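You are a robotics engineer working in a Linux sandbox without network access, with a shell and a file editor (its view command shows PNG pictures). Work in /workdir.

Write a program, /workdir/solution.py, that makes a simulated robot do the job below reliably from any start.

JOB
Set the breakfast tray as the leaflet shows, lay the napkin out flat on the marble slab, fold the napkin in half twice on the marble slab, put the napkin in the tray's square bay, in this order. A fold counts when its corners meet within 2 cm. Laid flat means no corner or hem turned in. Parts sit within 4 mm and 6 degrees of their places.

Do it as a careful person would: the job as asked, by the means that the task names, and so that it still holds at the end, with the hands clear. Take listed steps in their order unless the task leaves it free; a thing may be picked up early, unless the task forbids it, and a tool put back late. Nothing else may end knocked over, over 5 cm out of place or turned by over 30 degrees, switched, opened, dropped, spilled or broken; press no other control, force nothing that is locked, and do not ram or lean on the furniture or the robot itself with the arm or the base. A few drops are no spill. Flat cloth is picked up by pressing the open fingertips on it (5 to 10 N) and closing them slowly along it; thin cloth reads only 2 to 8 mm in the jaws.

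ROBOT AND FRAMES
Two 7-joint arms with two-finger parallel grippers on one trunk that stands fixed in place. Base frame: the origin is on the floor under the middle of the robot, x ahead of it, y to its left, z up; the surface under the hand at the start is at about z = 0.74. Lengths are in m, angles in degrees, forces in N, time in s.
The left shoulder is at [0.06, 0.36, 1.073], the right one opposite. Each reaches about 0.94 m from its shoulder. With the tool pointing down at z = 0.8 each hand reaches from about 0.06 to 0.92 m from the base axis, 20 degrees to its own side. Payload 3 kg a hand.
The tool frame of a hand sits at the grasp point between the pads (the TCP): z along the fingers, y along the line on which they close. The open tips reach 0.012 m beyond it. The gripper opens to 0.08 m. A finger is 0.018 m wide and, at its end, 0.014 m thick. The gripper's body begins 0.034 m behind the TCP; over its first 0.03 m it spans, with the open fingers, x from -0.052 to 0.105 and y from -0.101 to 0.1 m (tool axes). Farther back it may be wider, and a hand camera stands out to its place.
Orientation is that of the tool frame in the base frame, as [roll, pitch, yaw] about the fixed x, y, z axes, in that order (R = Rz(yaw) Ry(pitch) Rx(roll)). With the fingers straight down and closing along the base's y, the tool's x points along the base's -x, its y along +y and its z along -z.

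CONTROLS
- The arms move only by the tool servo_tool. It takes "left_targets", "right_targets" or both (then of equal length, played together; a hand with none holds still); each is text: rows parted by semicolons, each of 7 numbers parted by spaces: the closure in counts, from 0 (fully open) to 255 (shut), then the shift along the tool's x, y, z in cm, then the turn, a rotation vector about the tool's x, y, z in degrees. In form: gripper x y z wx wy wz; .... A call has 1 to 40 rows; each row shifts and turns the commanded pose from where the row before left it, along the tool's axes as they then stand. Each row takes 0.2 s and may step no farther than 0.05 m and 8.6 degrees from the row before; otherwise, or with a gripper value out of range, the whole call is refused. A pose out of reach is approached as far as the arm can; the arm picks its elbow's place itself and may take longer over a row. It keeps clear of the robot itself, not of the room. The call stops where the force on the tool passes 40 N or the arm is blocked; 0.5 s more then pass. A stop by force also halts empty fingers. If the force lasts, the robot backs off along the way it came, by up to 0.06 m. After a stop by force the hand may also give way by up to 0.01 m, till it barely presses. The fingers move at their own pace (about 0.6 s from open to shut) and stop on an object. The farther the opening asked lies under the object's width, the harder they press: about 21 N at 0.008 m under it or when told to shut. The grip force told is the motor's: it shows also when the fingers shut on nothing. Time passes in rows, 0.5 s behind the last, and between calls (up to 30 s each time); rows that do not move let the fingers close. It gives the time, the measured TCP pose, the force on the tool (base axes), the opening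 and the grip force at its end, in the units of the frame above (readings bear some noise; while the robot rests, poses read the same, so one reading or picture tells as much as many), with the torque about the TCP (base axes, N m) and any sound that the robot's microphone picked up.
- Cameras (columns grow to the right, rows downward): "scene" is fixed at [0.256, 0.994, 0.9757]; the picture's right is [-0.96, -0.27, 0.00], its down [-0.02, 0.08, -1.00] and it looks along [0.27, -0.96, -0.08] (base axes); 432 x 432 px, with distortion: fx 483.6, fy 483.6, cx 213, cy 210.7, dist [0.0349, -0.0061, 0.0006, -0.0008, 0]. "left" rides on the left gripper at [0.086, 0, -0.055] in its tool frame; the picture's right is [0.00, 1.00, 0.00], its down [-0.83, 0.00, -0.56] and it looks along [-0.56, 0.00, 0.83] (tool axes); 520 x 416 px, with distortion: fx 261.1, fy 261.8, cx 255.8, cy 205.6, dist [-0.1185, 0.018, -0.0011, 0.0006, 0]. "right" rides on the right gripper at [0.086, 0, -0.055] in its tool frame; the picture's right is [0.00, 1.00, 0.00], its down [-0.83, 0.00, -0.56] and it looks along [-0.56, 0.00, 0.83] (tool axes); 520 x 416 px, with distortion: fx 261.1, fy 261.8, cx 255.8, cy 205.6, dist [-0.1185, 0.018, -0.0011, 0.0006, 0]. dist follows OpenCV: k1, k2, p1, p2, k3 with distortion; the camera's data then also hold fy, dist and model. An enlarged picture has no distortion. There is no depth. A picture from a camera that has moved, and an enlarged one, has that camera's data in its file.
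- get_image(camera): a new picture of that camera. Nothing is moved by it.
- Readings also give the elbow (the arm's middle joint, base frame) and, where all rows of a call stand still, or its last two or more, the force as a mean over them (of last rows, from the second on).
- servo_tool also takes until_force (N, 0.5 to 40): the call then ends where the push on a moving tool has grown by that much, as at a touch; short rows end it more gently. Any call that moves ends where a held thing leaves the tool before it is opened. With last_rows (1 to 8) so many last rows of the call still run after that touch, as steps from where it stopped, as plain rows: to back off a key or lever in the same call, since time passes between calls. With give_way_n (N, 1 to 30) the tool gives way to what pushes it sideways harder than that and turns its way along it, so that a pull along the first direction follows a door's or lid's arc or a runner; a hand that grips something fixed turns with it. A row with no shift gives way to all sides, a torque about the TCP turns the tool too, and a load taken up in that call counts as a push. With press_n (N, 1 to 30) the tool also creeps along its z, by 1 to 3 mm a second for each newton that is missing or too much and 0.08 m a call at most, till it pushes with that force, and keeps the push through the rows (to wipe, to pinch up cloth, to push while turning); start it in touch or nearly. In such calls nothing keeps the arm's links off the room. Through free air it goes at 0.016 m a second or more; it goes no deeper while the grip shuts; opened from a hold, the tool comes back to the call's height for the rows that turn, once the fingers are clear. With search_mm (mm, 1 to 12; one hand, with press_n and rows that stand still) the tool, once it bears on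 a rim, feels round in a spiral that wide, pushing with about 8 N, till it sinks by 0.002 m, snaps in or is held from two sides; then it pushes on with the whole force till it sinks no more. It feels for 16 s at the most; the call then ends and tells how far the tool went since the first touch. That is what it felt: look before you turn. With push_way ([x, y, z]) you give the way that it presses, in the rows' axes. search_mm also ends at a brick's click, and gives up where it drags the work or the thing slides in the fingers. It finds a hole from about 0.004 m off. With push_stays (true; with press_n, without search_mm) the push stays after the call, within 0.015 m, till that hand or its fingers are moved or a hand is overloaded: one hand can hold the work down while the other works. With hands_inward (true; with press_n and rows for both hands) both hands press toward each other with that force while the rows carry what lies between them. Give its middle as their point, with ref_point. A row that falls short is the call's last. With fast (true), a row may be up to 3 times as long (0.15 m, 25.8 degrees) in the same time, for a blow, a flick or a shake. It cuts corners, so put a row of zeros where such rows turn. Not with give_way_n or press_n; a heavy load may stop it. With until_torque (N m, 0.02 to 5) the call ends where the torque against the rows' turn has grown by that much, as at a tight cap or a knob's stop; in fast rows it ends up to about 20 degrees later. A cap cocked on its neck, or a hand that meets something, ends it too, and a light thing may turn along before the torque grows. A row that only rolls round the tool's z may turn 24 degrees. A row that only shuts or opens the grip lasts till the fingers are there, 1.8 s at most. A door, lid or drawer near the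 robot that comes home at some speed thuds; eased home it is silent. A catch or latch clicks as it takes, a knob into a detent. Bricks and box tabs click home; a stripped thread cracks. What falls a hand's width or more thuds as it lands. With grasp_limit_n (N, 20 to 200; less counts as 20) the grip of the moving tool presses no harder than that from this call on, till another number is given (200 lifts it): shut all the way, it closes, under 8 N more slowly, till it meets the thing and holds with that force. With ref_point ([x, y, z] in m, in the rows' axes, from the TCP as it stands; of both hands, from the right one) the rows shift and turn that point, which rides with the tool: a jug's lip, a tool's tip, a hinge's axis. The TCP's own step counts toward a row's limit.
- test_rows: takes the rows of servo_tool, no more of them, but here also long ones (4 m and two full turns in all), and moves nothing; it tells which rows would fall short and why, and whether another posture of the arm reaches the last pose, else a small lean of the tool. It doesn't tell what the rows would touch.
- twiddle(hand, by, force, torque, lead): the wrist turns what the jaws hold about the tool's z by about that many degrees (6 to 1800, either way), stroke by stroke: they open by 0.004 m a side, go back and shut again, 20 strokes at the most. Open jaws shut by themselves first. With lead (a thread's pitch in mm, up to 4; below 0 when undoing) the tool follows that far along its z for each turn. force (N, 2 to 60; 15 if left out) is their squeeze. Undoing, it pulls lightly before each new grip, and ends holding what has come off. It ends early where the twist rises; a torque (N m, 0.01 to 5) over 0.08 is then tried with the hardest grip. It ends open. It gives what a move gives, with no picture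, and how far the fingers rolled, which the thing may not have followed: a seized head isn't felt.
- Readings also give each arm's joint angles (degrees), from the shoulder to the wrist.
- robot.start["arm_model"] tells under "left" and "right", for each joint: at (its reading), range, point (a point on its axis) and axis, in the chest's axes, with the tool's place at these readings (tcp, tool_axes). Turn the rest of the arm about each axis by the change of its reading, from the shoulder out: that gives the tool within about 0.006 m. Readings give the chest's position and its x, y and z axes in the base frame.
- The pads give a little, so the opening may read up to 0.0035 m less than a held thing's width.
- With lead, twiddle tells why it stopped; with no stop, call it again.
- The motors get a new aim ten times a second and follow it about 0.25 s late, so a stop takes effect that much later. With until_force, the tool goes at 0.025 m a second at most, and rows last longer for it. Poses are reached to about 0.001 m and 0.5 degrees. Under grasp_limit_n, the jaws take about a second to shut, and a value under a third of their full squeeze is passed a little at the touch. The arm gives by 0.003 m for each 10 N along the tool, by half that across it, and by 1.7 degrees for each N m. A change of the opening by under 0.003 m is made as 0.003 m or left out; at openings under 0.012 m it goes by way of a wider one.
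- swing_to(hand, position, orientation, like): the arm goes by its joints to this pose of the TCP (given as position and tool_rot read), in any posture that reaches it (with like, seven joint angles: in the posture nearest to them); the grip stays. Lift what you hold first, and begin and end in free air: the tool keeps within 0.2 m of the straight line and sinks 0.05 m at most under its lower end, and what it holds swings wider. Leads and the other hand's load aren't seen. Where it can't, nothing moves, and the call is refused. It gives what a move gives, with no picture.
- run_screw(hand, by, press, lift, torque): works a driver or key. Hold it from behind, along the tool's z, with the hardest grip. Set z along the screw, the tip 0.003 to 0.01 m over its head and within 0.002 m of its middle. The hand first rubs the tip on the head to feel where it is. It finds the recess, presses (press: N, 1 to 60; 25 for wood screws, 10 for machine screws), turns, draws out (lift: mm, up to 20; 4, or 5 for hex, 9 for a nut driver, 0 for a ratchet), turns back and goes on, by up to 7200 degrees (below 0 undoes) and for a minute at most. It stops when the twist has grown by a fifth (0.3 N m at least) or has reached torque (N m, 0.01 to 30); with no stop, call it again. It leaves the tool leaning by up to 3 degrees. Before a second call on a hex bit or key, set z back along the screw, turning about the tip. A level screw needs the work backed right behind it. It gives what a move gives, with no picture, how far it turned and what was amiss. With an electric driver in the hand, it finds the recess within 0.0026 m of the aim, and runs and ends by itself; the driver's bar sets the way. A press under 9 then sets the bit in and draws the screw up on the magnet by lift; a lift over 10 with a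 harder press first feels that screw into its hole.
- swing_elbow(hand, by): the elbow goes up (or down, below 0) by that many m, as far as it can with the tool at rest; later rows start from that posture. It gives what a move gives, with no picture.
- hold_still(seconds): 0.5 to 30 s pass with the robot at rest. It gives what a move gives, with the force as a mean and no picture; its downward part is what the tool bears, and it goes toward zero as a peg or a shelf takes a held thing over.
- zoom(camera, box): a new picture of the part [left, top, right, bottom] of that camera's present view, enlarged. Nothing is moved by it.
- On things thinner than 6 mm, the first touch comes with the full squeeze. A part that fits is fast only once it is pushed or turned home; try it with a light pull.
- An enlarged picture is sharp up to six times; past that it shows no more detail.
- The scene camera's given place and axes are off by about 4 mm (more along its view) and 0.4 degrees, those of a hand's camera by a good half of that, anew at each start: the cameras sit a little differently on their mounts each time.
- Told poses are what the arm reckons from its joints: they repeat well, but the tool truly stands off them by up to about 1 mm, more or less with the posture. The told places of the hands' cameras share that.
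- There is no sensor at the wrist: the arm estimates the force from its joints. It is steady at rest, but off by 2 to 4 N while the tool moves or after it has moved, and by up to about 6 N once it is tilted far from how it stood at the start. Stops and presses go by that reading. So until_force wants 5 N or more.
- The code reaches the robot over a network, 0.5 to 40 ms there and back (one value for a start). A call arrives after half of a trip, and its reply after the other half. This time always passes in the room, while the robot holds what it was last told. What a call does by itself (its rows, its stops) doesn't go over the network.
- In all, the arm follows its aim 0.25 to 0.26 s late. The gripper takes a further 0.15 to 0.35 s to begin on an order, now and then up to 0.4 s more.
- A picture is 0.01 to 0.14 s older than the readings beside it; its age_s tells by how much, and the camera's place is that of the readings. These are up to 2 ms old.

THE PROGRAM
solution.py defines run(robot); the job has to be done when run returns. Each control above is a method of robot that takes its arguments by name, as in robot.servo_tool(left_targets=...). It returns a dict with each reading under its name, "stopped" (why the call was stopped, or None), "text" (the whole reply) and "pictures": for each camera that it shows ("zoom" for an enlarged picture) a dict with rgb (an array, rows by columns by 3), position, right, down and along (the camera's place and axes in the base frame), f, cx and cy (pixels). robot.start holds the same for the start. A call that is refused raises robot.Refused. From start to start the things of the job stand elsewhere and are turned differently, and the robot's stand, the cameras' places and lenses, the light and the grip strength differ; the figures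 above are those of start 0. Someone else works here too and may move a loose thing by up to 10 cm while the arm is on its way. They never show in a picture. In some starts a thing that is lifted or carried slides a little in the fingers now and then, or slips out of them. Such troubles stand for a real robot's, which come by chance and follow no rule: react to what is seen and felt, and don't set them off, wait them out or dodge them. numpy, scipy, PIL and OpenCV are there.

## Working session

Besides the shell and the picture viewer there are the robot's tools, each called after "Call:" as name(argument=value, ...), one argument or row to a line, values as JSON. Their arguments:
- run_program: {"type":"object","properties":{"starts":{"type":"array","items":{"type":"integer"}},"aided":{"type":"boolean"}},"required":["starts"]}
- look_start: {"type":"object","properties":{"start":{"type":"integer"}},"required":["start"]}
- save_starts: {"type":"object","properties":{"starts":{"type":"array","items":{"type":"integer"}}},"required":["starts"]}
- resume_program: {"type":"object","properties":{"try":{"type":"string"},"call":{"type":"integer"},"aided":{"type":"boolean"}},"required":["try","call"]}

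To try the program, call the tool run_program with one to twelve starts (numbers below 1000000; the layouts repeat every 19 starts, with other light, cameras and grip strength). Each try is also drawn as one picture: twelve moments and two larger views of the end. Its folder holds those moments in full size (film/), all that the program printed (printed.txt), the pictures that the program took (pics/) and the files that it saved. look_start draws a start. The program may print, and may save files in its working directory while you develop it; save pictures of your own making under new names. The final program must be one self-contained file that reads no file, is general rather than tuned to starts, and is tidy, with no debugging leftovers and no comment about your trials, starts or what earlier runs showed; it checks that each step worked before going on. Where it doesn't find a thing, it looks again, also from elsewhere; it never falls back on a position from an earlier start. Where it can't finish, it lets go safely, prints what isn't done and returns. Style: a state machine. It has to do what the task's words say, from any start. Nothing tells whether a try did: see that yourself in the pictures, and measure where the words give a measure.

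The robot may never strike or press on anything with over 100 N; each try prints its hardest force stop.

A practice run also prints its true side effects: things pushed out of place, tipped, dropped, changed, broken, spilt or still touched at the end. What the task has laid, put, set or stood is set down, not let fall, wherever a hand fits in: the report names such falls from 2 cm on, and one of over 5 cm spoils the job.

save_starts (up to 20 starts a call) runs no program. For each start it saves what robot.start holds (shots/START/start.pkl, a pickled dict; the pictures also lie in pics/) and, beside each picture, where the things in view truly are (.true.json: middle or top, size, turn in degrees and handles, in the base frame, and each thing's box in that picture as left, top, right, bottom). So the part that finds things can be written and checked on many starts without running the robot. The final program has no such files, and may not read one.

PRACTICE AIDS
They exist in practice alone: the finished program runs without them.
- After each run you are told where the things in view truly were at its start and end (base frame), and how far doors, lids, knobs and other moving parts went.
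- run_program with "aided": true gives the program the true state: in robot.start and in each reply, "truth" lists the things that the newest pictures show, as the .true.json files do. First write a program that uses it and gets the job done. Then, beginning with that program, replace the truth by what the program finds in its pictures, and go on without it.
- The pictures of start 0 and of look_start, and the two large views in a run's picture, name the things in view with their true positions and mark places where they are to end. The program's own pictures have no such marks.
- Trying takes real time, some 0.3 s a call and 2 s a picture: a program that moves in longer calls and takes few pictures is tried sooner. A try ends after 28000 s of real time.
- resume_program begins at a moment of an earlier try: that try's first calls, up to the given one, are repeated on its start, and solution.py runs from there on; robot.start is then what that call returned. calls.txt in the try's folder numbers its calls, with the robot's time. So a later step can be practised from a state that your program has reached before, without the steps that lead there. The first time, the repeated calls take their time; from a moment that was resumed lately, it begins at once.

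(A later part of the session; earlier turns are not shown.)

```bash
cd /workdir && cat src/40_room.py src/50_tray.py
```

```text
# ---------------------------------------------------------------- the room and the way through it

def box_skin(x, y, z, gap=0.011):
    ticks = [np.linspace(*side, int(abs(side[1] - side[0]) / gap) + 2) for side in (x, y, z)]
    points = np.stack(np.meshgrid(*ticks, indexing="ij"), -1)
    inner = np.zeros(points.shape[:3], bool)
    inner[1:-1, 1:-1, 1:-1] = True
    return points[~inner]


PALM = np.concatenate([box_skin((-0.033, 0.033), (-0.102, 0.102), (-0.1, -0.034)),
                       box_skin((-0.053, 0.107), (-0.035, 0.035), (-0.1, -0.034)),
                       box_skin((-0.06, 0.06), (-0.06, 0.06), (-0.26, -0.1), 0.02)])


def hand_points(opening):
    """The skin of a hand in its tool frame."""
    finger = np.concatenate([box_skin((-0.009, 0.009), (0, 0.015), (-0.01, TIP), 0.008),
                             box_skin((-0.011, 0.011), (0, 0.022), (-0.023, -0.01), 0.008),
                             box_skin((-0.012, 0.012), (0, 0.028), (-0.034, -0.023), 0.008)]) + [0, opening / 2, 0]
    return np.concatenate([PALM, finger, finger * [1, -1, 1]])


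def arm_stretch(hand, p):
    """How far the wrist is from the shoulder at this pose."""
    return norm(p[:3] - 0.21 * axes(p)[:, 2] - lift(SHOULDER[hand], 1.073))


class Room:
    """Where the things stand, and the heights that a hand has to stay above."""

    CELL = 0.0025
    LOW, HIGH = np.array([0.1, -0.9]), np.array([1.15, 0.9])
    MARGINS = (0.003, 0.006, 0.01, 0.015, 0.022)

    def __init__(self):
        self.slab = self.tray = self.leaflet = None
        self.parts = {}
        self.napkin, self.napkin_height = np.zeros((0, 2)), 0.055
        self.grid = make_grid(self.LOW, self.HIGH, self.CELL)
        self.relief = {}

    def on_slab(self, x=0.0, y=0.0):
        return to_world(self.slab, [x, y])

    def cells(self, points):
        index = np.round((points[..., :2] - self.LOW) / self.CELL).astype(int)
        return tuple(np.clip(index[..., i], 0, self.grid.shape[i] - 1) for i in (0, 1))

    def under_leaflet(self, points, margin=0.0):
        x, y = np.moveaxis(to_frame(self.leaflet, points[..., :2]), -1, 0)
        return (x > -margin) & (x < LEAFLET_DEPTH + margin) & (np.abs(y) < LEAFLET_WIDTH / 2 + margin)

    def chart(self, without=()):
        """Draws the heights anew, leaving out the named things."""
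        top = np.full(self.grid.shape[:2], TABLE, np.float32)

        def raise_to(where, z):
            np.maximum(top, np.where(where, z, 0), out=top)

        x, y = np.moveaxis(to_frame(self.slab, self.grid), -1, 0)
        beside = (y > 0.475) | (y < -0.49)
        raise_to(beside & (x > -0.2), TABLE + 0.075)
        raise_to(beside & (x > 0.1), np.minimum(TABLE + (x - 0.1) * 1.88, 1.01))
        raise_to(x > 0.42, 1.3)
        x, y = np.moveaxis(to_frame(self.leaflet, self.grid), -1, 0)
        raise_to(self.under_leaflet(self.grid), TABLE + np.minimum(x / LEAFLET_RISE[0], LEAFLET_FACE) * LEAFLET_RISE[2])
        x, y = np.abs(np.moveaxis(to_frame(self.tray, self.grid), -1, 0))
        on_tray = (x < TRAY[0] / 2) & (y < TRAY[1] / 2)
        in_bay = np.abs(to_frame(self.tray, self.grid) - BAY).max(-1) < BAY_SIDE / 2
        raise_to(on_tray, np.where(in_bay, TRAY_FLOOR, DECK))
        raise_to(on_tray & (x > TRAY[0] / 2 - 0.01) & (y < 0.042), 0.773)
        if "napkin" not in without:
            cloth = np.zeros(top.shape, np.uint8)
            cloth[self.cells(self.napkin)] = 1
            raise_to(cv2.dilate(cloth, np.ones((3, 3))) > 0, TABLE + self.napkin_height)
        for name, (foot, axis) in self.parts.items():
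            if name not in without:
                shape = SHAPES[name]
                along = np.linspace(0, shape.height, 12)
                for h, r in zip(along, shape.radius_at(along)):
                    centre = foot + axis * h
                    patch = tuple(slice(max(i - 13, 0), i + 14) for i in self.cells(centre))
                    disc = norm(self.grid[patch] - centre[:2]) < r + 0.001
                    top[patch] = np.maximum(top[patch], disc * (centre[2] + r * norm(axis[:2])))
        for margin in self.MARGINS:
            size = 2 * round(margin / self.CELL) + 1
            self.relief[margin] = cv2.dilate(top, cv2.getStructuringElement(cv2.MORPH_ELLIPSE, (size, size)))

    def headroom(self, p, skin, margin):
        """How far a hand's skin at this pose is above whatever lies within that margin of it."""
        points = p[:3] + skin @ axes(p).T
        return np.min(points[:, 2] - self.relief[margin][self.cells(points)])

    def clearance(self, p, skin):
        """The widest of the margins that the hand keeps at this pose."""
        return next((m for m in self.MARGINS[::-1] if self.headroom(p, skin, m) > min(m, 0.006)), 0.0)

    def routes(self, start, goal, skin, floor, step):
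        """Ways from one pose to another that skim over everything, the lowest and shortest first."""
        middle = (start + goal) / 2
        vias = [[]] + [[np.append(self.on_slab(x, y), middle[2:])] for x in (-0.17, -0.08, 0.0, 0.08)
                       for y in to_frame(self.slab, middle[:2])[1] + np.array([-0.1, 0.0, 0.1])]
        vias += [[np.append(middle[:2], start[2:])], [np.append(middle[:2], goal[2:])]]
        found = []
        for via in vias:
            track = [start]
            for a, b in zip([start, *via], [*via, goal]):
                n = int(max(norm((b - a)[:2]) / step, norm((b - a)[3:]) / 7)) + 1
                track += list(np.linspace(a, b, n + 1)[1:])
            track = np.array(track)
            need = np.array([p[2] - self.headroom(p, skin, 0.022) + 0.011 for p in track])
            need = ndimage.maximum_filter1d(np.maximum(need, floor), 3)
            run = np.append(0, np.cumsum(norm(np.diff(track[:, :2], axis=0)) + 1e-4))
            need[[0, -1]] = np.maximum(need[[0, -1]], [start[2], goal[2]])
            track[:, 2] = np.max(need - 0.8 * np.abs(run - run[:, None]), 1)
            if floor > TABLE + 0.11:
                track[:, 2] = np.maximum(track[:, 2], np.linspace(start[2], goal[2], len(track)))
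            cost = np.sum(track[:, 2] - floor + 0.012)
            found.append((cost, [track[0], *track, track[-1], goal] if track[0, 2] > start[2] + 0.004 else [*track[1:], goal]))
        return [path for _, path in sorted(found, key=lambda item: item[0])]


class Cell:
    """The arms in the room: moves that keep clear of things, and looks at them."""

    CRUISE = TABLE + 0.13

    def __init__(self, robot):
        self.arms, self.room = Arms(robot), Room()

    @staticmethod
    def parking(hand):
        return pose((0.36, 0.56 * SIDE[hand]), 1.05, 0)

    def travel(self, hand, goal, skin=None, floor=CRUISE, step=0.04):
        """Takes a hand to the goal over everything charted. False where the arm has no way there."""
        arms = self.arms
        if not wrist_allows(hand, goal):
            return False
        if skin is None:
            skin = hand_points(max(arms.opening(hand), OPEN * (1 - arms.closure[hand] / 255)))
        for path in self.room.routes(arms.aim[hand], goal, skin, floor, step)[:4]:
            if arms.reaches({hand: path[:-1:max(3, len(path) // 10)] + [goal]}):
                stopped = arms.move(hand, *path, settle=2)
                if stopped:
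                    raise Trouble(f"the {hand} hand was stopped on its way ({stopped})")
                return True
        return False

    def park(self, hand):
        if norm((self.arms.aim[hand] - self.parking(hand))[:3]) > 0.02:
            self.room.chart()
            if not self.travel(hand, self.parking(hand)):
                self.arms.move(hand, at_height(self.arms.aim[hand], 1.05), self.parking(hand))

    def view(self, hand, target, distance, yaw, slant):
        """A picture of the target from about that direction, or None where the arm cannot get there."""
        self.park(OTHER[hand])
        self.arms.set_opening(hand, OPEN)
        for nearer, flatter, turn in ((1, 0, 0), (1, 12, 0), (0.85, 20, 0), (0.85, 12, 25), (0.85, 12, -25)):
            p = viewpoint(target, distance * nearer, yaw + turn, slant + flatter)
            if self.room.clearance(p, hand_points(OPEN)) > 0.02 and self.travel(hand, p):
                return self.arms.look(hand)
        return None

    def views(self, hand, *spots):
        """Pictures of slab places, each given as x, y, distance, yaw and slant."""
        views = [self.view(hand, self.room.on_slab(x, y), *way) for x, y, *way in spots]
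        return [view for view in views if view]
# ---------------------------------------------------------------- setting the tray

ORDER = ("egg cup", "egg", "honey pot", "beaker", "butter pot", "salt shaker", "pepper shaker")
GRIP_HEIGHT = {"egg cup": 0.04, "egg": 0.032, "honey pot": 0.039, "beaker": 0.052, "butter pot": 0.027,
               "salt shaker": 0.044, "pepper shaker": 0.044}
CUP_FLOOR = 0.028
ON_REST = 0.005
FOUND = 0.2


class TraySetter:
    """Finds the parts, hands them across the slab where need be and seats them in the tray."""

    SURVEYS = (("left", (-0.08, 0.32, 0.36, 0, 26), (0.16, 0.33, 0.36, 0, 30), (0.0, 0.33, 0.38, 65, 28)),
               ("left", (0.2, 0.33, 0.26, 25, 35), (0.0, 0.33, 0.28, -70, 30), (-0.14, 0.3, 0.26, -110, 30),
                (-0.04, 0.05, 0.36, -30, 28)),
               ("right", (-0.04, 0.0, 0.38, 20, 28), (0.0, -0.3, 0.34, 0, 28), (0.08, -0.2, 0.3, 50, 30)))

    def __init__(self, cell):
        self.cell, self.arms, self.room = cell, cell.arms, cell.room
        self.seated = []

    def seat_of(self, name):
        if name == "egg":
            return self.room.parts["egg cup"][0] + UP * CUP_FLOOR
        return lift(to_world(self.room.tray, WELLS[name][:2]), TRAY_FLOOR)

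    # looking

    def places(self, name, around=None, within=0.0):
        """The places at which the part may stand, all over the table or near a point."""
        room = self.room
        if around is None:
            spots = to_world(room.slab, make_grid((-0.22, -0.24), (0.38, 0.5), 0.003)).reshape(-1, 2)
        else:
            spots = make_grid(around[:2] - within, around[:2] + within, 0.003).reshape(-1, 2)
        spots = spots[~room.under_leaflet(spots)]
        for other, (foot, _) in room.parts.items():
            if other != name and {name, other} != {"egg", "egg rest"}:
                spots = spots[norm(spots - foot[:2]) > SHAPES[other].radius + SHAPES[name].radius - 0.008]
        on_tray = np.all(np.abs(to_frame(room.tray, spots)) < TRAY / 2, -1)
        feet = lift(spots, np.where(on_tray, TRAY_FLOOR, TABLE))
        if name == "egg" and "egg rest" in room.parts:
            feet[norm(spots - room.parts["egg rest"][0][:2]) < 0.01, 2] = TABLE + ON_REST
        return feet

    def survey(self):
        """Finds every part that is not yet seated, looking on from elsewhere while one is missing."""
        room, views = self.room, []
        wanted = [name for name in ("beaker", "egg cup", "butter pot", "honey pot", "egg rest", "egg", "pepper shaker",
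                                    "salt shaker") if name not in self.seated]
        for hand, *spots in self.SURVEYS:
            room.chart()
            views += self.cell.views(hand, *spots)
            for name in wanted:
                room.parts.pop(name, None)
            for name in wanted:
                foot, score = SHAPES[name].find(views, self.places(name))
                print("  survey", name, foot, round(score, 2))  #dev
                if score > (0.13 if name == "egg rest" else FOUND):
                    room.parts[name] = (foot, UP)
            if all(name in room.parts for name in ORDER):
                return

    def fit_tray(self, view, held=()):
        bodies = [SHAPES[name].body(*place) for name, place in self.room.parts.items() if name in self.seated]
        edges = tray_edges(0.003, self.seated)
        frame, score = fit_outline([view.behind([*bodies, *held])], edges, self.room.tray, 0.006, 1, 0.0002)
        print("  tray", frame, round(score, 2))  #dev
        if score < 0.45:
            raise Trouble("the tray is not where it was")
        self.room.tray = frame

    @staticmethod
    def in_hand(name, view, grip, doubt=0.08):
        """The foot and axis of the held part in the tool frame: as they were, unless the view shows it slid."""
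        shape, tool = SHAPES[name], view.tool

        def best_fit(freedom):
            best = np.zeros(3)
            for step in (0.003, 0.0015, 0.0006, 0.0002):
                steps = step * np.array([1, 1, 1500])
                trials = frames_around(best, 3 * steps * freedom, steps)
                pivots = Rotation.from_rotvec(np.outer(trials[:, 2], [0, 1, 0]), degrees=True)
                feet, ups = pivots.apply(grip[0]) + trials[:, [0, 2, 1]] * [1, 0, 1], pivots.apply(grip[1])
                scores = shape.score([view], tool[:3] + feet @ axes(tool).T, ups @ axes(tool).T, max(step, 5e-4), False)
                pick = np.argmax(scores - 8 * norm(trials[:, :2]) - 0.003 * np.abs(trials[:, 2]))
                best = trials[pick]
            print("  in hand", name, best * [1000, 1000, 1], round(scores[pick], 2))  #dev
            return scores[pick], (feet[pick], ups[pick])

        (plain, sunk), (free, slid) = best_fit([0, 1, 0]), best_fit([1, 1, 1])
        return slid if free > plain + doubt else sunk

    # planning

    def stances(self, hand, name, foot, pitch, opening):
        """The poses in which the hand can hold the part at that place, with their worth, the best first."""
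        skin, found = hand_points(opening), []
        for yaw in range(-210, 211, 15):
            p = pose(foot, foot[2] + GRIP_HEIGHT[name], yaw, pitch)
            stretch = arm_stretch(hand, p)
            clearance = self.room.clearance(p, skin) if wrist_allows(hand, p) and 0.27 < stretch < 0.8 else 0
            if clearance:
                twist = abs(yaw - bearing(p[:2] - SHOULDER[hand]) + 20 * SIDE[hand])
                found.append((np.log(clearance / 0.022) - twist / 300 - abs(pitch) / 40 - 15 * max(stretch - 0.72, 0), p))
        return sorted(found, key=lambda item: -item[0])

    def plan(self, hand, name, targets, least=-9.0):
        """A pose to take the part in and a pose to set it down in at one of the targets, or None."""
        foot, width = self.room.parts[name][0], 2 * SHAPES[name].radius
        self.room.chart(without=[name, "egg cup", "egg rest"] if name == "egg" else [name])
        options = []
        for pitch in (0, 12, 24, -12):
            takes = self.stances(hand, name, foot, pitch, width + 0.018)[:3]
            for rank, target in enumerate(targets if takes else ()):
                for put_worth, put in self.stances(hand, name, target, pitch, width + 0.01)[:3]:
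                    options += [(worth + put_worth - 0.1 * rank - abs(put[3] - take[3]) / 600, take, put, target)
                                for worth, take in takes]
        options = sorted((option for option in options if option[0] > least), key=lambda option: -option[0])
        if options:
            self.cell.park(OTHER[hand])
        for worth, take, put, target in options[:16]:
            path = [shifted(take, dz=0.1), take, shifted(take, dz=0.05), shifted(put, dz=0.05), put]
            if self.arms.reaches({hand: path}):
                print("  plan", hand, name, round(worth, 2), take, put)  #dev
                return hand, take, put, target
        return None

    def relay_spots(self, name):
        """Free places that both hands reach, those nearest to the part's way first."""
        room = self.room
        room.chart(without=[name])
        spots = to_world(room.slab, make_grid((-0.17, -0.18), (0.12, 0.34), 0.02)).reshape(-1, 2)
        free = ndimage.distance_transform_edt(room.relief[0.003] <= TABLE + 0.001)[room.cells(spots)] * room.CELL
        spread = np.maximum(*(norm(spots - SHOULDER[hand]) for hand in HANDS))
        cost = 12 * np.maximum(0.075 - free, 0) + 6 * np.maximum(spread - 0.68, 0)
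        cost += 0.5 * (norm(spots - room.parts[name][0][:2]) + norm(spots - self.seat_of(name)[:2]))
        chosen = []
        for i in np.argsort(cost):
            if free[i] > SHAPES[name].radius + 0.015 and all(norm(spots[i] - c[:2]) > 0.05 for c in chosen):
                chosen.append(lift(spots[i], TABLE))
        return chosen[:4]

    # handling

    def holds(self, hand, name):
        return -0.013 < self.arms.opening(hand) - 2 * SHAPES[name].radius < 0.004

    def take(self, hand, name, take):
        """Grips the part where a close look shows it. Gives its foot and axis in the tool frame."""
        arms, shape = self.arms, SHAPES[name]
        foot = self.room.parts[name][0]
        arms.set_opening(hand, 2 * shape.radius + 0.018)
        hover = at_height(take, foot[2] + shape.height + 0.04)
        if not self.cell.travel(hand, hover):
            raise Trouble(f"the {hand} hand has no way to the {name}")
        view = arms.look(hand)
        keep(f"hover{next(COUNT)}_{name}", view)  #dev
        seen, score = shape.find([view], self.places(name, foot, 0.012))
        print("  hover", name, seen, (seen - foot) * 1000, round(score, 2))  #dev
        if score < 0.12 or norm(seen - foot) > 0.008:
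            raise Trouble(f"the {name} is not where it was")
        take = shifted(take, *(seen - foot))
        if arms.move(hand, at_height(take, hover[2]), take, step=0.006, settle=1, until_force=8):
            raise Trouble(f"the fingers met something on their way down to the {name}")
        arms.home_in(hand, take)
        view = arms.look(hand)
        keep(f"down{next(COUNT)}_{name}", view)  #dev
        score = shape.score([view], shape.refine([view], seen)[None], UP, 0.002)[0]
        print("  down", name, (shape.refine([view], seen) - seen) * 1000, round(score, 2))  #dev
        arms.grip(hand, 2 * shape.radius - 0.014, grasp_limit_n=20 if name == "egg" else 200)
        print("  grip", arms.opening(hand), arms.reading[hand + "_gripper_force"])  #dev
        if not self.holds(hand, name):
            raise Trouble(f"the fingers did not close on the {name}")
        del self.room.parts[name]
        tool = arms.measured(hand)
        return (seen - tool[:3]) @ axes(tool) * [1, 0, 1], UP @ axes(tool)

    def carry(self, hand, name, grip, goal):
        """Carries the part low over the table, so that it could not fall far."""
        shape, (foot, axis) = SHAPES[name], grip
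        skin = np.concatenate([hand_points(2 * shape.radius), shape.body(foot, axis), [foot]])
        self.room.chart()
        if not self.cell.travel(hand, goal, skin, TABLE + GRIP_HEIGHT[name] + 0.011, 0.025):
            raise Trouble(f"the {hand} hand has no way on with the {name}")
        if not self.holds(hand, name):
            raise Trouble(f"the {name} slipped out")

    @staticmethod
    def upright_at(put, grip, target):
        """The pose, near the planned one, that has the held part upright on the target."""
        foot, axis = grip
        p = pose(put, 0, put[3], np.degrees(np.arctan2(axis[0], -axis[2])))
        return shifted(p, *(target - p[:3] - axes(p) @ foot))

    def let_go(self, hand, name):
        arms = self.arms
        arms.grip(hand, 2 * SHAPES[name].radius + 0.01)
        rise = SHAPES[name].height - GRIP_HEIGHT[name] + 0.04
        arms.move(hand, shifted(arms.aim[hand], dz=rise), step=0.015, settle=2)

    def lower(self, hand, goal):
        """Sets the held part down. Tells how far above the goal it came to rest."""
        arms = self.arms
        near = shifted(goal, dz=min(0.013, arms.aim[hand][2] - goal[2]))
        if not arms.move(hand, near, step=0.005, until_force=6):
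            arms.move(hand, shifted(goal, dz=-0.002), step=0.002, until_force=5)
        print("  lower", (arms.measured(hand) - goal) * [1000, 1000, 1000, 1, 1, 1], arms.force(hand), arms.reading["stopped"])  #dev
        return arms.measured(hand)[2] - goal[2]

    def put_on_table(self, hand, name, grip, put, target):
        self.carry(hand, name, grip, self.upright_at(put, grip, target + 0.012 * UP))
        view = self.arms.look(hand)
        keep(f"held{next(COUNT)}_{name}", view)  #dev
        grip = self.in_hand(name, view, grip)
        self.lower(hand, self.upright_at(put, grip, target))
        self.let_go(hand, name)
        self.room.parts[name] = (target, UP)

    def put_in_seat(self, name, grip, put):
        """Lines the part up over its seat by eye and lowers it in, trying round about where it meets the rim."""
        arms, hand = self.arms, "right"
        above = UP * (0.026 if name == "egg" else 0.018)
        self.carry(hand, name, grip, self.upright_at(put, grip, self.seat_of(name) + above))
        for attempt, offset in enumerate([(0, 0), (0, 0), *(0.0017 * unit(np.array([0, 180, 60, 240, 120, 300])))]):
            view = arms.look(hand)
            keep(f"seat{next(COUNT)}_{name}", view)  #dev
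            if not self.holds(hand, name):
                raise Trouble(f"the {name} slipped out")
            grip = self.in_hand(name, view, grip, 0.08 if attempt == 0 else 0.02)
            self.fit_tray(view, [view.tool[:3] + SHAPES[name].body(*grip) @ axes(view.tool).T])
            goal = self.upright_at(put, grip, self.seat_of(name) + lift(offset, 0))
            arms.home_in(hand, shifted(goal, *above), 0.0003)
            if self.lower(hand, goal) < 0.005:
                self.let_go(hand, name)
                return
            arms.move(hand, shifted(goal, *above), step=0.01, settle=2)
        raise Trouble(f"the {name} does not go into its seat")

    def confirm(self, name, view):
        """Whether the view shows the part upright in its seat."""
        seat = self.seat_of(name)
        foot = SHAPES[name].refine([view], seat)
        score = SHAPES[name].score([view], foot[None], UP, 0.0015)[0]
        print("  confirm", name, (foot - seat) * 1000, round(score, 2))  #dev
        self.room.parts[name] = (foot, UP)
        return norm(foot - seat) < 0.003 and score > 0.1

    def set_part(self, name):
        if name not in self.room.parts:
            raise Trouble(f"the {name} is nowhere to be seen")
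        plan = self.plan("right", name, [self.seat_of(name)], least=-2.5)
        if not plan:
            relay = self.plan("left", name, self.relay_spots(name))
            if relay:
                _, take, put, spot = relay
                self.room.chart()
                self.put_on_table("left", name, self.take("left", name, take), put, spot)
            plan = self.plan("right", name, [self.seat_of(name)])
        if not plan:
            raise Trouble(f"no hand can get at the {name}")
        self.room.chart()
        self.put_in_seat(name, self.take("right", name, plan[1]), plan[2])
        view = self.arms.look("right")
        keep(f"done{next(COUNT)}_{name}", view)  #dev
        if not self.confirm(name, view):
            raise Trouble(f"the {name} is not seated")
        self.seated.append(name)
```

```bash
cd /workdir && cat src/30_parts.py src/25_outlines.py src/90_job.py
```

```text
# ---------------------------------------------------------------- finding the round parts

class Shape:
    """A round part: its profile (radius, height) and rims in mm, and its colour against the marble."""

    def __init__(self, profile, rims, tint, tint_spread):
        self.profile, self.rims = np.array(profile) / 1000, np.reshape(rims, (-1, 2)) / 1000
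        self.radius, self.height = self.profile.max(0)
        self.tint, self.tint_spread = np.array(tint), np.array(tint_spread)
        self.skin = np.concatenate([lift(r * unit(np.arange(0, 360, 5)), z) for r, z in self.profile])
        self.outlines = np.array([self._outline(slant) for slant in range(0, 181, 2)])

    def radius_at(self, height):
        return np.interp(height, self.profile[:, 1], self.profile[:, 0])

    def body(self, foot, axis):
        """The points of the part's skin as it stands at that foot, along that axis."""
        across = np.cross(axis, [0.6, 0.8, 0.3])
        across /= norm(across)
        return foot + self.skin[::3] @ np.array([across, np.cross(axis, across), axis])

    def _outline(self, slant):
        """Points and outward normals of the edges that show from this far off the part's axis."""
        s, c = np.sin(np.radians(slant)), np.cos(np.radians(slant))
        plane = np.array([[0, 1, 0], [-c, 0, s]])
        offsets = self.skin - [0, 0, self.height / 2]
        flat = offsets @ plane.T / (0.13 - offsets @ [s, 0, c])[:, None]
        first = cv2.convexHull(flat.astype(np.float32), returnPoints=False)[:, 0]
        second = np.roll(first, -1)
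        middle = (self.skin[first] + self.skin[second]) / 2
        on_skin = norm(middle[:, :2]) < self.radius_at(middle[:, 2]) + 0.001
        run = np.append(0, np.cumsum(norm(flat[second] - flat[first]) * on_skin + 1e-12))
        at = np.interp(np.linspace(0, run[-1], 48, endpoint=False) + run[-1] / 96, run, np.arange(len(run)))
        a, b, share = first[at.astype(int)], second[at.astype(int)], (at % 1)[:, None]
        points = [self.skin[a] + share * (self.skin[b] - self.skin[a])]
        normals = [unit(bearing(flat[b] - flat[a]) - 90) @ plane]
        for r, z in self.rims:
            outward = lift(unit(np.arange(0, 360, 20)), 0.0)
            points.append(r * outward + [0, 0, z])
            normals.append(outward)
        return np.concatenate(points), np.concatenate(normals)

    def edges(self, view, feet, axis):
        """The edge points and normals of the part at each of these places, as the view has them."""
        sight = view.position - feet - axis * self.height / 2
        rise = np.sum(sight * axis, -1, keepdims=True)
        toward = sight - rise * axis + 1e-9
        slant = np.degrees(np.arctan2(norm(toward), rise[:, 0]))
        toward /= norm(toward)[:, None]
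        frames = np.stack([toward, np.cross(axis, toward), np.broadcast_to(axis, toward.shape)], 1)
        table = self.outlines[np.round(slant / 2).astype(int)] @ frames[:, None]
        return table[:, 0] + feet[:, None], table[:, 1]

    def colour_match(self, view, points, normals, feet, axis):
        """How well the colours within the outline suit the part, from 0 to 1."""
        top = (feet + axis * self.height * 0.85)[:, None]
        inside, seen = view.tones_at(top + (points[:, :48:4] - top) * np.tile([0.3, 0.6, 0.85], 4)[:, None])
        around = view.tones_at(points[:, :48:4] + 0.006 * normals[:, :48:4])[0]
        tone = np.sum(inside * seen[..., None], 1) / np.maximum(seen.sum(1), 1)[:, None]
        tone[:, 2] -= np.median(around[..., 2], 1)
        return 1 / (1 + (norm((tone - self.tint) / self.tint_spread) / 2.2) ** 4)

    def score(self, views, feet, axis, reach, coloured=True):
        """How well the part at each of these places agrees with the views, from 0 to 1."""
        total, weight = np.zeros(len(feet)), np.zeros(len(feet))
        for view in views:
            points, normals = self.edges(view, feet, axis)
            contrast, seen = view.contrast(points, normals, reach, sharp=coloured)
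            if coloured:
                contrast, seen = contrast[:, :48], seen[:, :48]
            share = np.mean(contrast * seen, 1)
            total += share * self.colour_match(view, points, normals, feet, axis) if coloured else share
            weight += seen.mean(1)
        return total / np.maximum(weight, 0.7)

    def likely(self, views, feet, most=1200):
        """The places at which some view shows about the part's colour."""
        misfit = np.full(len(feet), np.inf)
        ring = lift(unit(np.arange(0, 360, 90)), 0.0)
        for view in views:
            top = (feet + UP * self.height * 0.85)[:, None]
            inside, seen = view.tones_at(top + ring * self.radius * 0.6)
            around = view.tones_at(top + ring * (self.radius + 0.012))[0]
            tone = inside.mean(1) - np.median(around, 1) * [0, 0, 1]
            off = norm((tone - self.tint) / self.tint_spread)
            misfit = np.minimum(misfit, np.where(seen.all(1), off, np.inf))
        return feet[np.argsort(misfit)[:most]]

    def refine(self, views, foot, axis=UP, steps=(0.001, 0.0004, 0.00015)):
        """The place near this one, on the same level, at which the edges fit best."""
        for step in steps:
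            feet = foot + lift(make_grid((-3, -3), (3, 3), 1).reshape(-1, 2) * step, 0.0)
            foot = feet[self.score(views, feet, axis, max(0.0007, 1.5 * step), coloured=False).argmax()]
        return foot

    def find(self, views, feet):
        """The best of these places for the upright part, and its score."""
        feet = self.likely(views, feet)
        foot = self.refine(views, feet[self.score(views, feet, UP, 0.003).argmax()])
        return foot, self.score(views, foot[None], UP, 0.002)[0]


CUP = [(19.8, 0), (20.5, 3), (20.7, 8), (12, 20), (19, 27), (24.3, 45), (23.5, 46)]
EGG = [(6, 0), (12, 3), (17, 9), (20.2, 16), (21.2, 23), (20.5, 32), (17.5, 41), (12, 49), (7.5, 52.5), (2, 54)]
POT = [(20, 0), (22.1, 2.5), (21.9, 35), (20.5, 41), (20.5, 51), (19.8, 52)]
SHAKER = [(13.7, 0), (15, 2), (14.8, 45), (13.9, 53.6), (9.9, 58)]
SHAPES = {
    "egg cup": Shape(CUP, [(20.4, 46)], (0.25, 1.1, -0.5), (0.07, 0.3, 0.5)),
    "egg": Shape(EGG, [], (0.25, 0.26, 0.0), (0.035, 0.04, 0.4)),
    "honey pot": Shape(POT, [], (0.19, 0.8, -0.2), (0.08, 0.16, 0.4)),
    "beaker": Shape([(22, 0), (22.7, 1.5), (27.1, 65.5), (26, 66)], [(23.6, 66)], (-0.42, -0.4, -1.1), (0.15, 0.12, 0.6)),
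    "butter pot": Shape([(15, 0), (16.3, 2), (16.8, 28)], [(13.4, 28)], (0.04, 0.44, -0.2), (0.05, 0.1, 0.3)),
    "salt shaker": Shape(SHAKER, [], (0.02, 0.02, 0.3), (0.04, 0.05, 0.3)),
    "pepper shaker": Shape(SHAKER, [], (0.03, 0.0, -0.65), (0.05, 0.06, 0.3)),
    "egg rest": Shape([(27, 0), (27, 18)], [(20, 18)], (0.21, 0.34, -0.45), (0.06, 0.08, 0.35)),
}
# ---------------------------------------------------------------- finding the slab, the tray and the leaflet

SLAB = np.array([0.41, 0.45])
TRAY = np.array([0.356, 0.222])
DECK, TRAY_FLOOR = 0.7575, 0.747
BAY, BAY_SIDE = np.array([-0.067, 0.0]), 0.206
WELLS = {"egg cup": (0.1228, 0.0, 0.0225), "honey pot": (0.1388, 0.072, 0.0235), "beaker": (0.1388, -0.072, 0.0245),
         "salt shaker": (0.0668, 0.07, 0.0165), "butter pot": (0.0628, 0.0, 0.0185),
         "pepper shaker": (0.0668, -0.07, 0.0165)}
LEAFLET_WIDTH, LEAFLET_DEPTH, LEAFLET_FACE = 0.42, 0.193, 0.3
LEAFLET_RISE = np.array([0.4695, 0.0, 0.883])
BROWNER, PALER, DARKER = (1.5, 3.0, 0.0), (-4.0, -4.0, 0.0), (0.0, 0.0, -3.5)


def line_edges(corners, change, gap, closed=False):
    """Rows of point, outward normal and inward change of tone, along corners that run anticlockwise."""
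    corners = np.array(corners, float)
    rows = []
    for a, b in zip(corners, np.roll(corners, -1, 0) if closed else corners[1:]):
        n = max(2, int(norm(b - a) / gap))
        for share in (np.arange(n) + 0.5) / n:
            rows.append([*(a + share * (b - a)), 0, *unit(bearing(b - a) - 90), 0, *change])
    return np.reshape(rows, (-1, 3, 3))


def rectangle(middle, size):
    return np.add(middle, np.multiply([(-1, -1), (1, -1), (1, 1), (-1, 1)], size) / 2)


def on_level(edges, z):
    return edges + [[0, 0, z], [0, 0, 0], [0, 0, 0]]


def slab_edges():
    far_right, far_left = rectangle((0, 0), SLAB)[1:3] * [0.6, 1]
    near_right, near_left = rectangle((0, 0), SLAB)[[0, 3]]
    return on_level(line_edges([far_left, near_left, near_right, far_right], PALER, 0.015), TABLE)


def tray_edges(gap, filled=()):
    edges = [line_edges(rectangle((0, 0), TRAY - [0.008, 0]), BROWNER, 3 * gap, closed=True),
             line_edges(rectangle(BAY, BAY_SIDE), DARKER, 2 * gap, closed=True)]
    edges[0] = edges[0][np.abs(edges[0][:, 0, 0]) < 0.16]
    for name, (x, y, r) in WELLS.items():
        if name not in filled:
            ring = unit(np.linspace(0, 360, int(2 * np.pi * r / gap), endpoint=False))
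            edges.append(np.stack([lift([x, y] + r * ring, 0), lift(ring, 0), lift(0 * ring, DARKER[2])], 1))
    return on_level(np.concatenate(edges), DECK)


def leaflet_edges():
    """The card's sides and the two brown trays that are printed on it, from the middle of its foot."""
    half = LEAFLET_WIDTH / 2
    edges = np.concatenate([
        line_edges([(0.01, -half), (0.2, -half)], np.negative(DARKER), 0.012),
        line_edges([(0.2, half), (0.01, half)], np.negative(DARKER), 0.012),
        line_edges(rectangle((0.0685, -0.125), (0.104, 0.064)), BROWNER, 0.012, closed=True),
        line_edges([(0.125, 0.0375), (0.0375, 0.0905), (0.016, 0.0095), (0.1065, -0.039)], BROWNER, 0.012)])
    edges[:, :2] = edges[:, :2, :1] * LEAFLET_RISE + edges[:, :2] * [0, 1, 0]
    return on_level(edges, TABLE)


def outline_score(views, edges, frames, reach):
    """How well the edges, at each of these planar frames, agree with the views, from -1 to 1."""
    ahead, left = (lift(unit(frames[:, 2] + turn), 0) for turn in (0, 90))
    turned = edges[None, :, :2] @ np.stack([ahead, left, np.broadcast_to(UP, ahead.shape)], 1)[:, None]
    points, normals = turned[:, :, 0] + lift(frames, 0)[:, None], turned[:, :, 1]
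    total = count = 0
    for view in views:
        (inner, seen), (outer, seen_too) = (view.tones_at(points + s * reach * normals) for s in (-1, 1))
        total += np.sum(np.tanh(np.sum((inner - outer) * edges[:, 2], -1)) * (seen & seen_too), 1)
        count += np.sum(seen & seen_too, 1)
    return total / np.maximum(count, min(0.4 * len(edges), 60))


def frames_around(frame, spans, steps):
    ranges = [np.arange(-round(span / step), round(span / step) + 1) * step for span, step in zip(spans, steps)]
    return frame + np.stack(np.meshgrid(*ranges), -1).reshape(-1, 3)


def fit_outline(views, edges, frame, shift, turn, finest=0.001):
    """The planar frame, within that shift and turn of the given one, that suits the views best, and its score."""
    step = min(0.008, shift / 3)
    frames = frames_around(frame, (shift, shift, turn), (step, step, 400 * step))
    while True:
        reach = max(0.8 * step, 0.0007)
        scores = np.concatenate([outline_score(views, edges, frames[i:i + 2000], reach)
                                 for i in range(0, len(frames), 2000)])
        frame = frames[scores.argmax()]
        if step <= finest:
            return frame, outline_score(views, edges, frame[None], 0.0015)[0]
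        step /= 2.2
        steps = np.array([step, step, 400 * step])
        frames = frames_around(frame, 3 * steps, steps)
# ---------------------------------------------------------------- the job

class Job:
    def __init__(self, robot):
        self.cell = Cell(robot)
        self.arms, self.room = self.cell.arms, self.cell.room
        self.setter = TraySetter(self.cell)

    def find_slab(self):
        arms, room = self.arms, self.room
        arms.move_both({hand: [at_height(arms.aim[hand], 1.08), Cell.parking(hand)] for hand in HANDS})
        arms.move("right", viewpoint((0.56, -0.1), 0.5, 0, 16), settle=2)
        views = [arms.look("right")]
        room.slab, score = fit_outline(views, slab_edges(), np.array([0.57, 0.0, 0.0]), 0.2, 6)
        room.tray, tray_score = fit_outline(views, tray_edges(0.015), np.append(room.on_slab(0, -0.35), 0), 0.12, 30)
        arms.move("right", viewpoint(room.on_slab(0.02, 0), 0.45, 10, 30), settle=2)
        views.append(arms.look("right"))
        room.leaflet, leaflet_score = fit_outline(views, leaflet_edges(), np.append(room.on_slab(0.16, 0), 0), 0.14, 15)
        print("slab", room.slab, score, room.tray, tray_score, room.leaflet, leaflet_score)  #dev
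        room.chart()
        grid = to_world(room.slab * [1, 1, 0], make_grid((-0.2, -0.22), (0.12, 0.22), 0.001))
        for hand in ("right", "left"):
            s = -SIDE[hand]
            vs = self.cell.views(hand, (-0.05, 0, 0.4, 20 * s, 8), (-0.05, 0, 0.3, 100 * s, 25), (-0.08, 0, 0.36, 170 * s, 10),
                                 (-0.02, 0, 0.27, 60 * s, 15))
            arms.correction[hand] = calibrate(vs, grid)
            arms.white[hand] = marble_tint(vs, grid[::4, ::4])
            print("calib", hand, len(vs), arms.correction[hand], arms.white[hand])  #dev
            if hand == "right":
                for v in views:
                    v.correct(arms.correction[hand])
                room.slab = fit_outline(views, slab_edges(), room.slab, 0.012, 1)[0]
                room.tray = fit_outline(views, tray_edges(0.008), room.tray, 0.012, 2)[0]
                room.leaflet = fit_outline(views, leaflet_edges(), room.leaflet, 0.012, 2)[0]
                g = to_world(room.slab, make_grid((-0.24, -0.26), (0.2, 0.26), 0.002))
                tones, seen = vs[0].tones_at(lift(g, TABLE))
                red = (redness(tones) > 0.15) & seen & ~room.under_leaflet(g)
                red = cv2.morphologyEx(red.astype(np.uint8), cv2.MORPH_CLOSE, cv2.getStructuringElement(cv2.MORPH_ELLIPSE, (17, 17)))
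                labels, n = ndimage.label(red)
                room.napkin = g[ndimage.binary_fill_holes(labels == 1 + np.argmax(np.bincount(labels.ravel())[1:]))]
                room.chart()


def run(robot):
    job = Job(robot)
    job.find_slab()
    job.setter.survey()
    for name in ORDER:
        for attempt in range(3):
            print(name, job.arms.reading["clock"])  #dev
            try:
                job.setter.set_part(name)
                break
            except Trouble as trouble:
                print("TROUBLE", trouble)
                for hand in HANDS:
                    if job.arms.reading[hand + "_gripper_force"] > 3 and job.arms.opening(hand) > 0.02 and name not in job.room.parts:
                        if job.setter.holds(hand, name):
                            return
                job.setter.survey()
    job.room.chart()
    job.cell.park("right")
    print("END", job.arms.reading["clock"])
```

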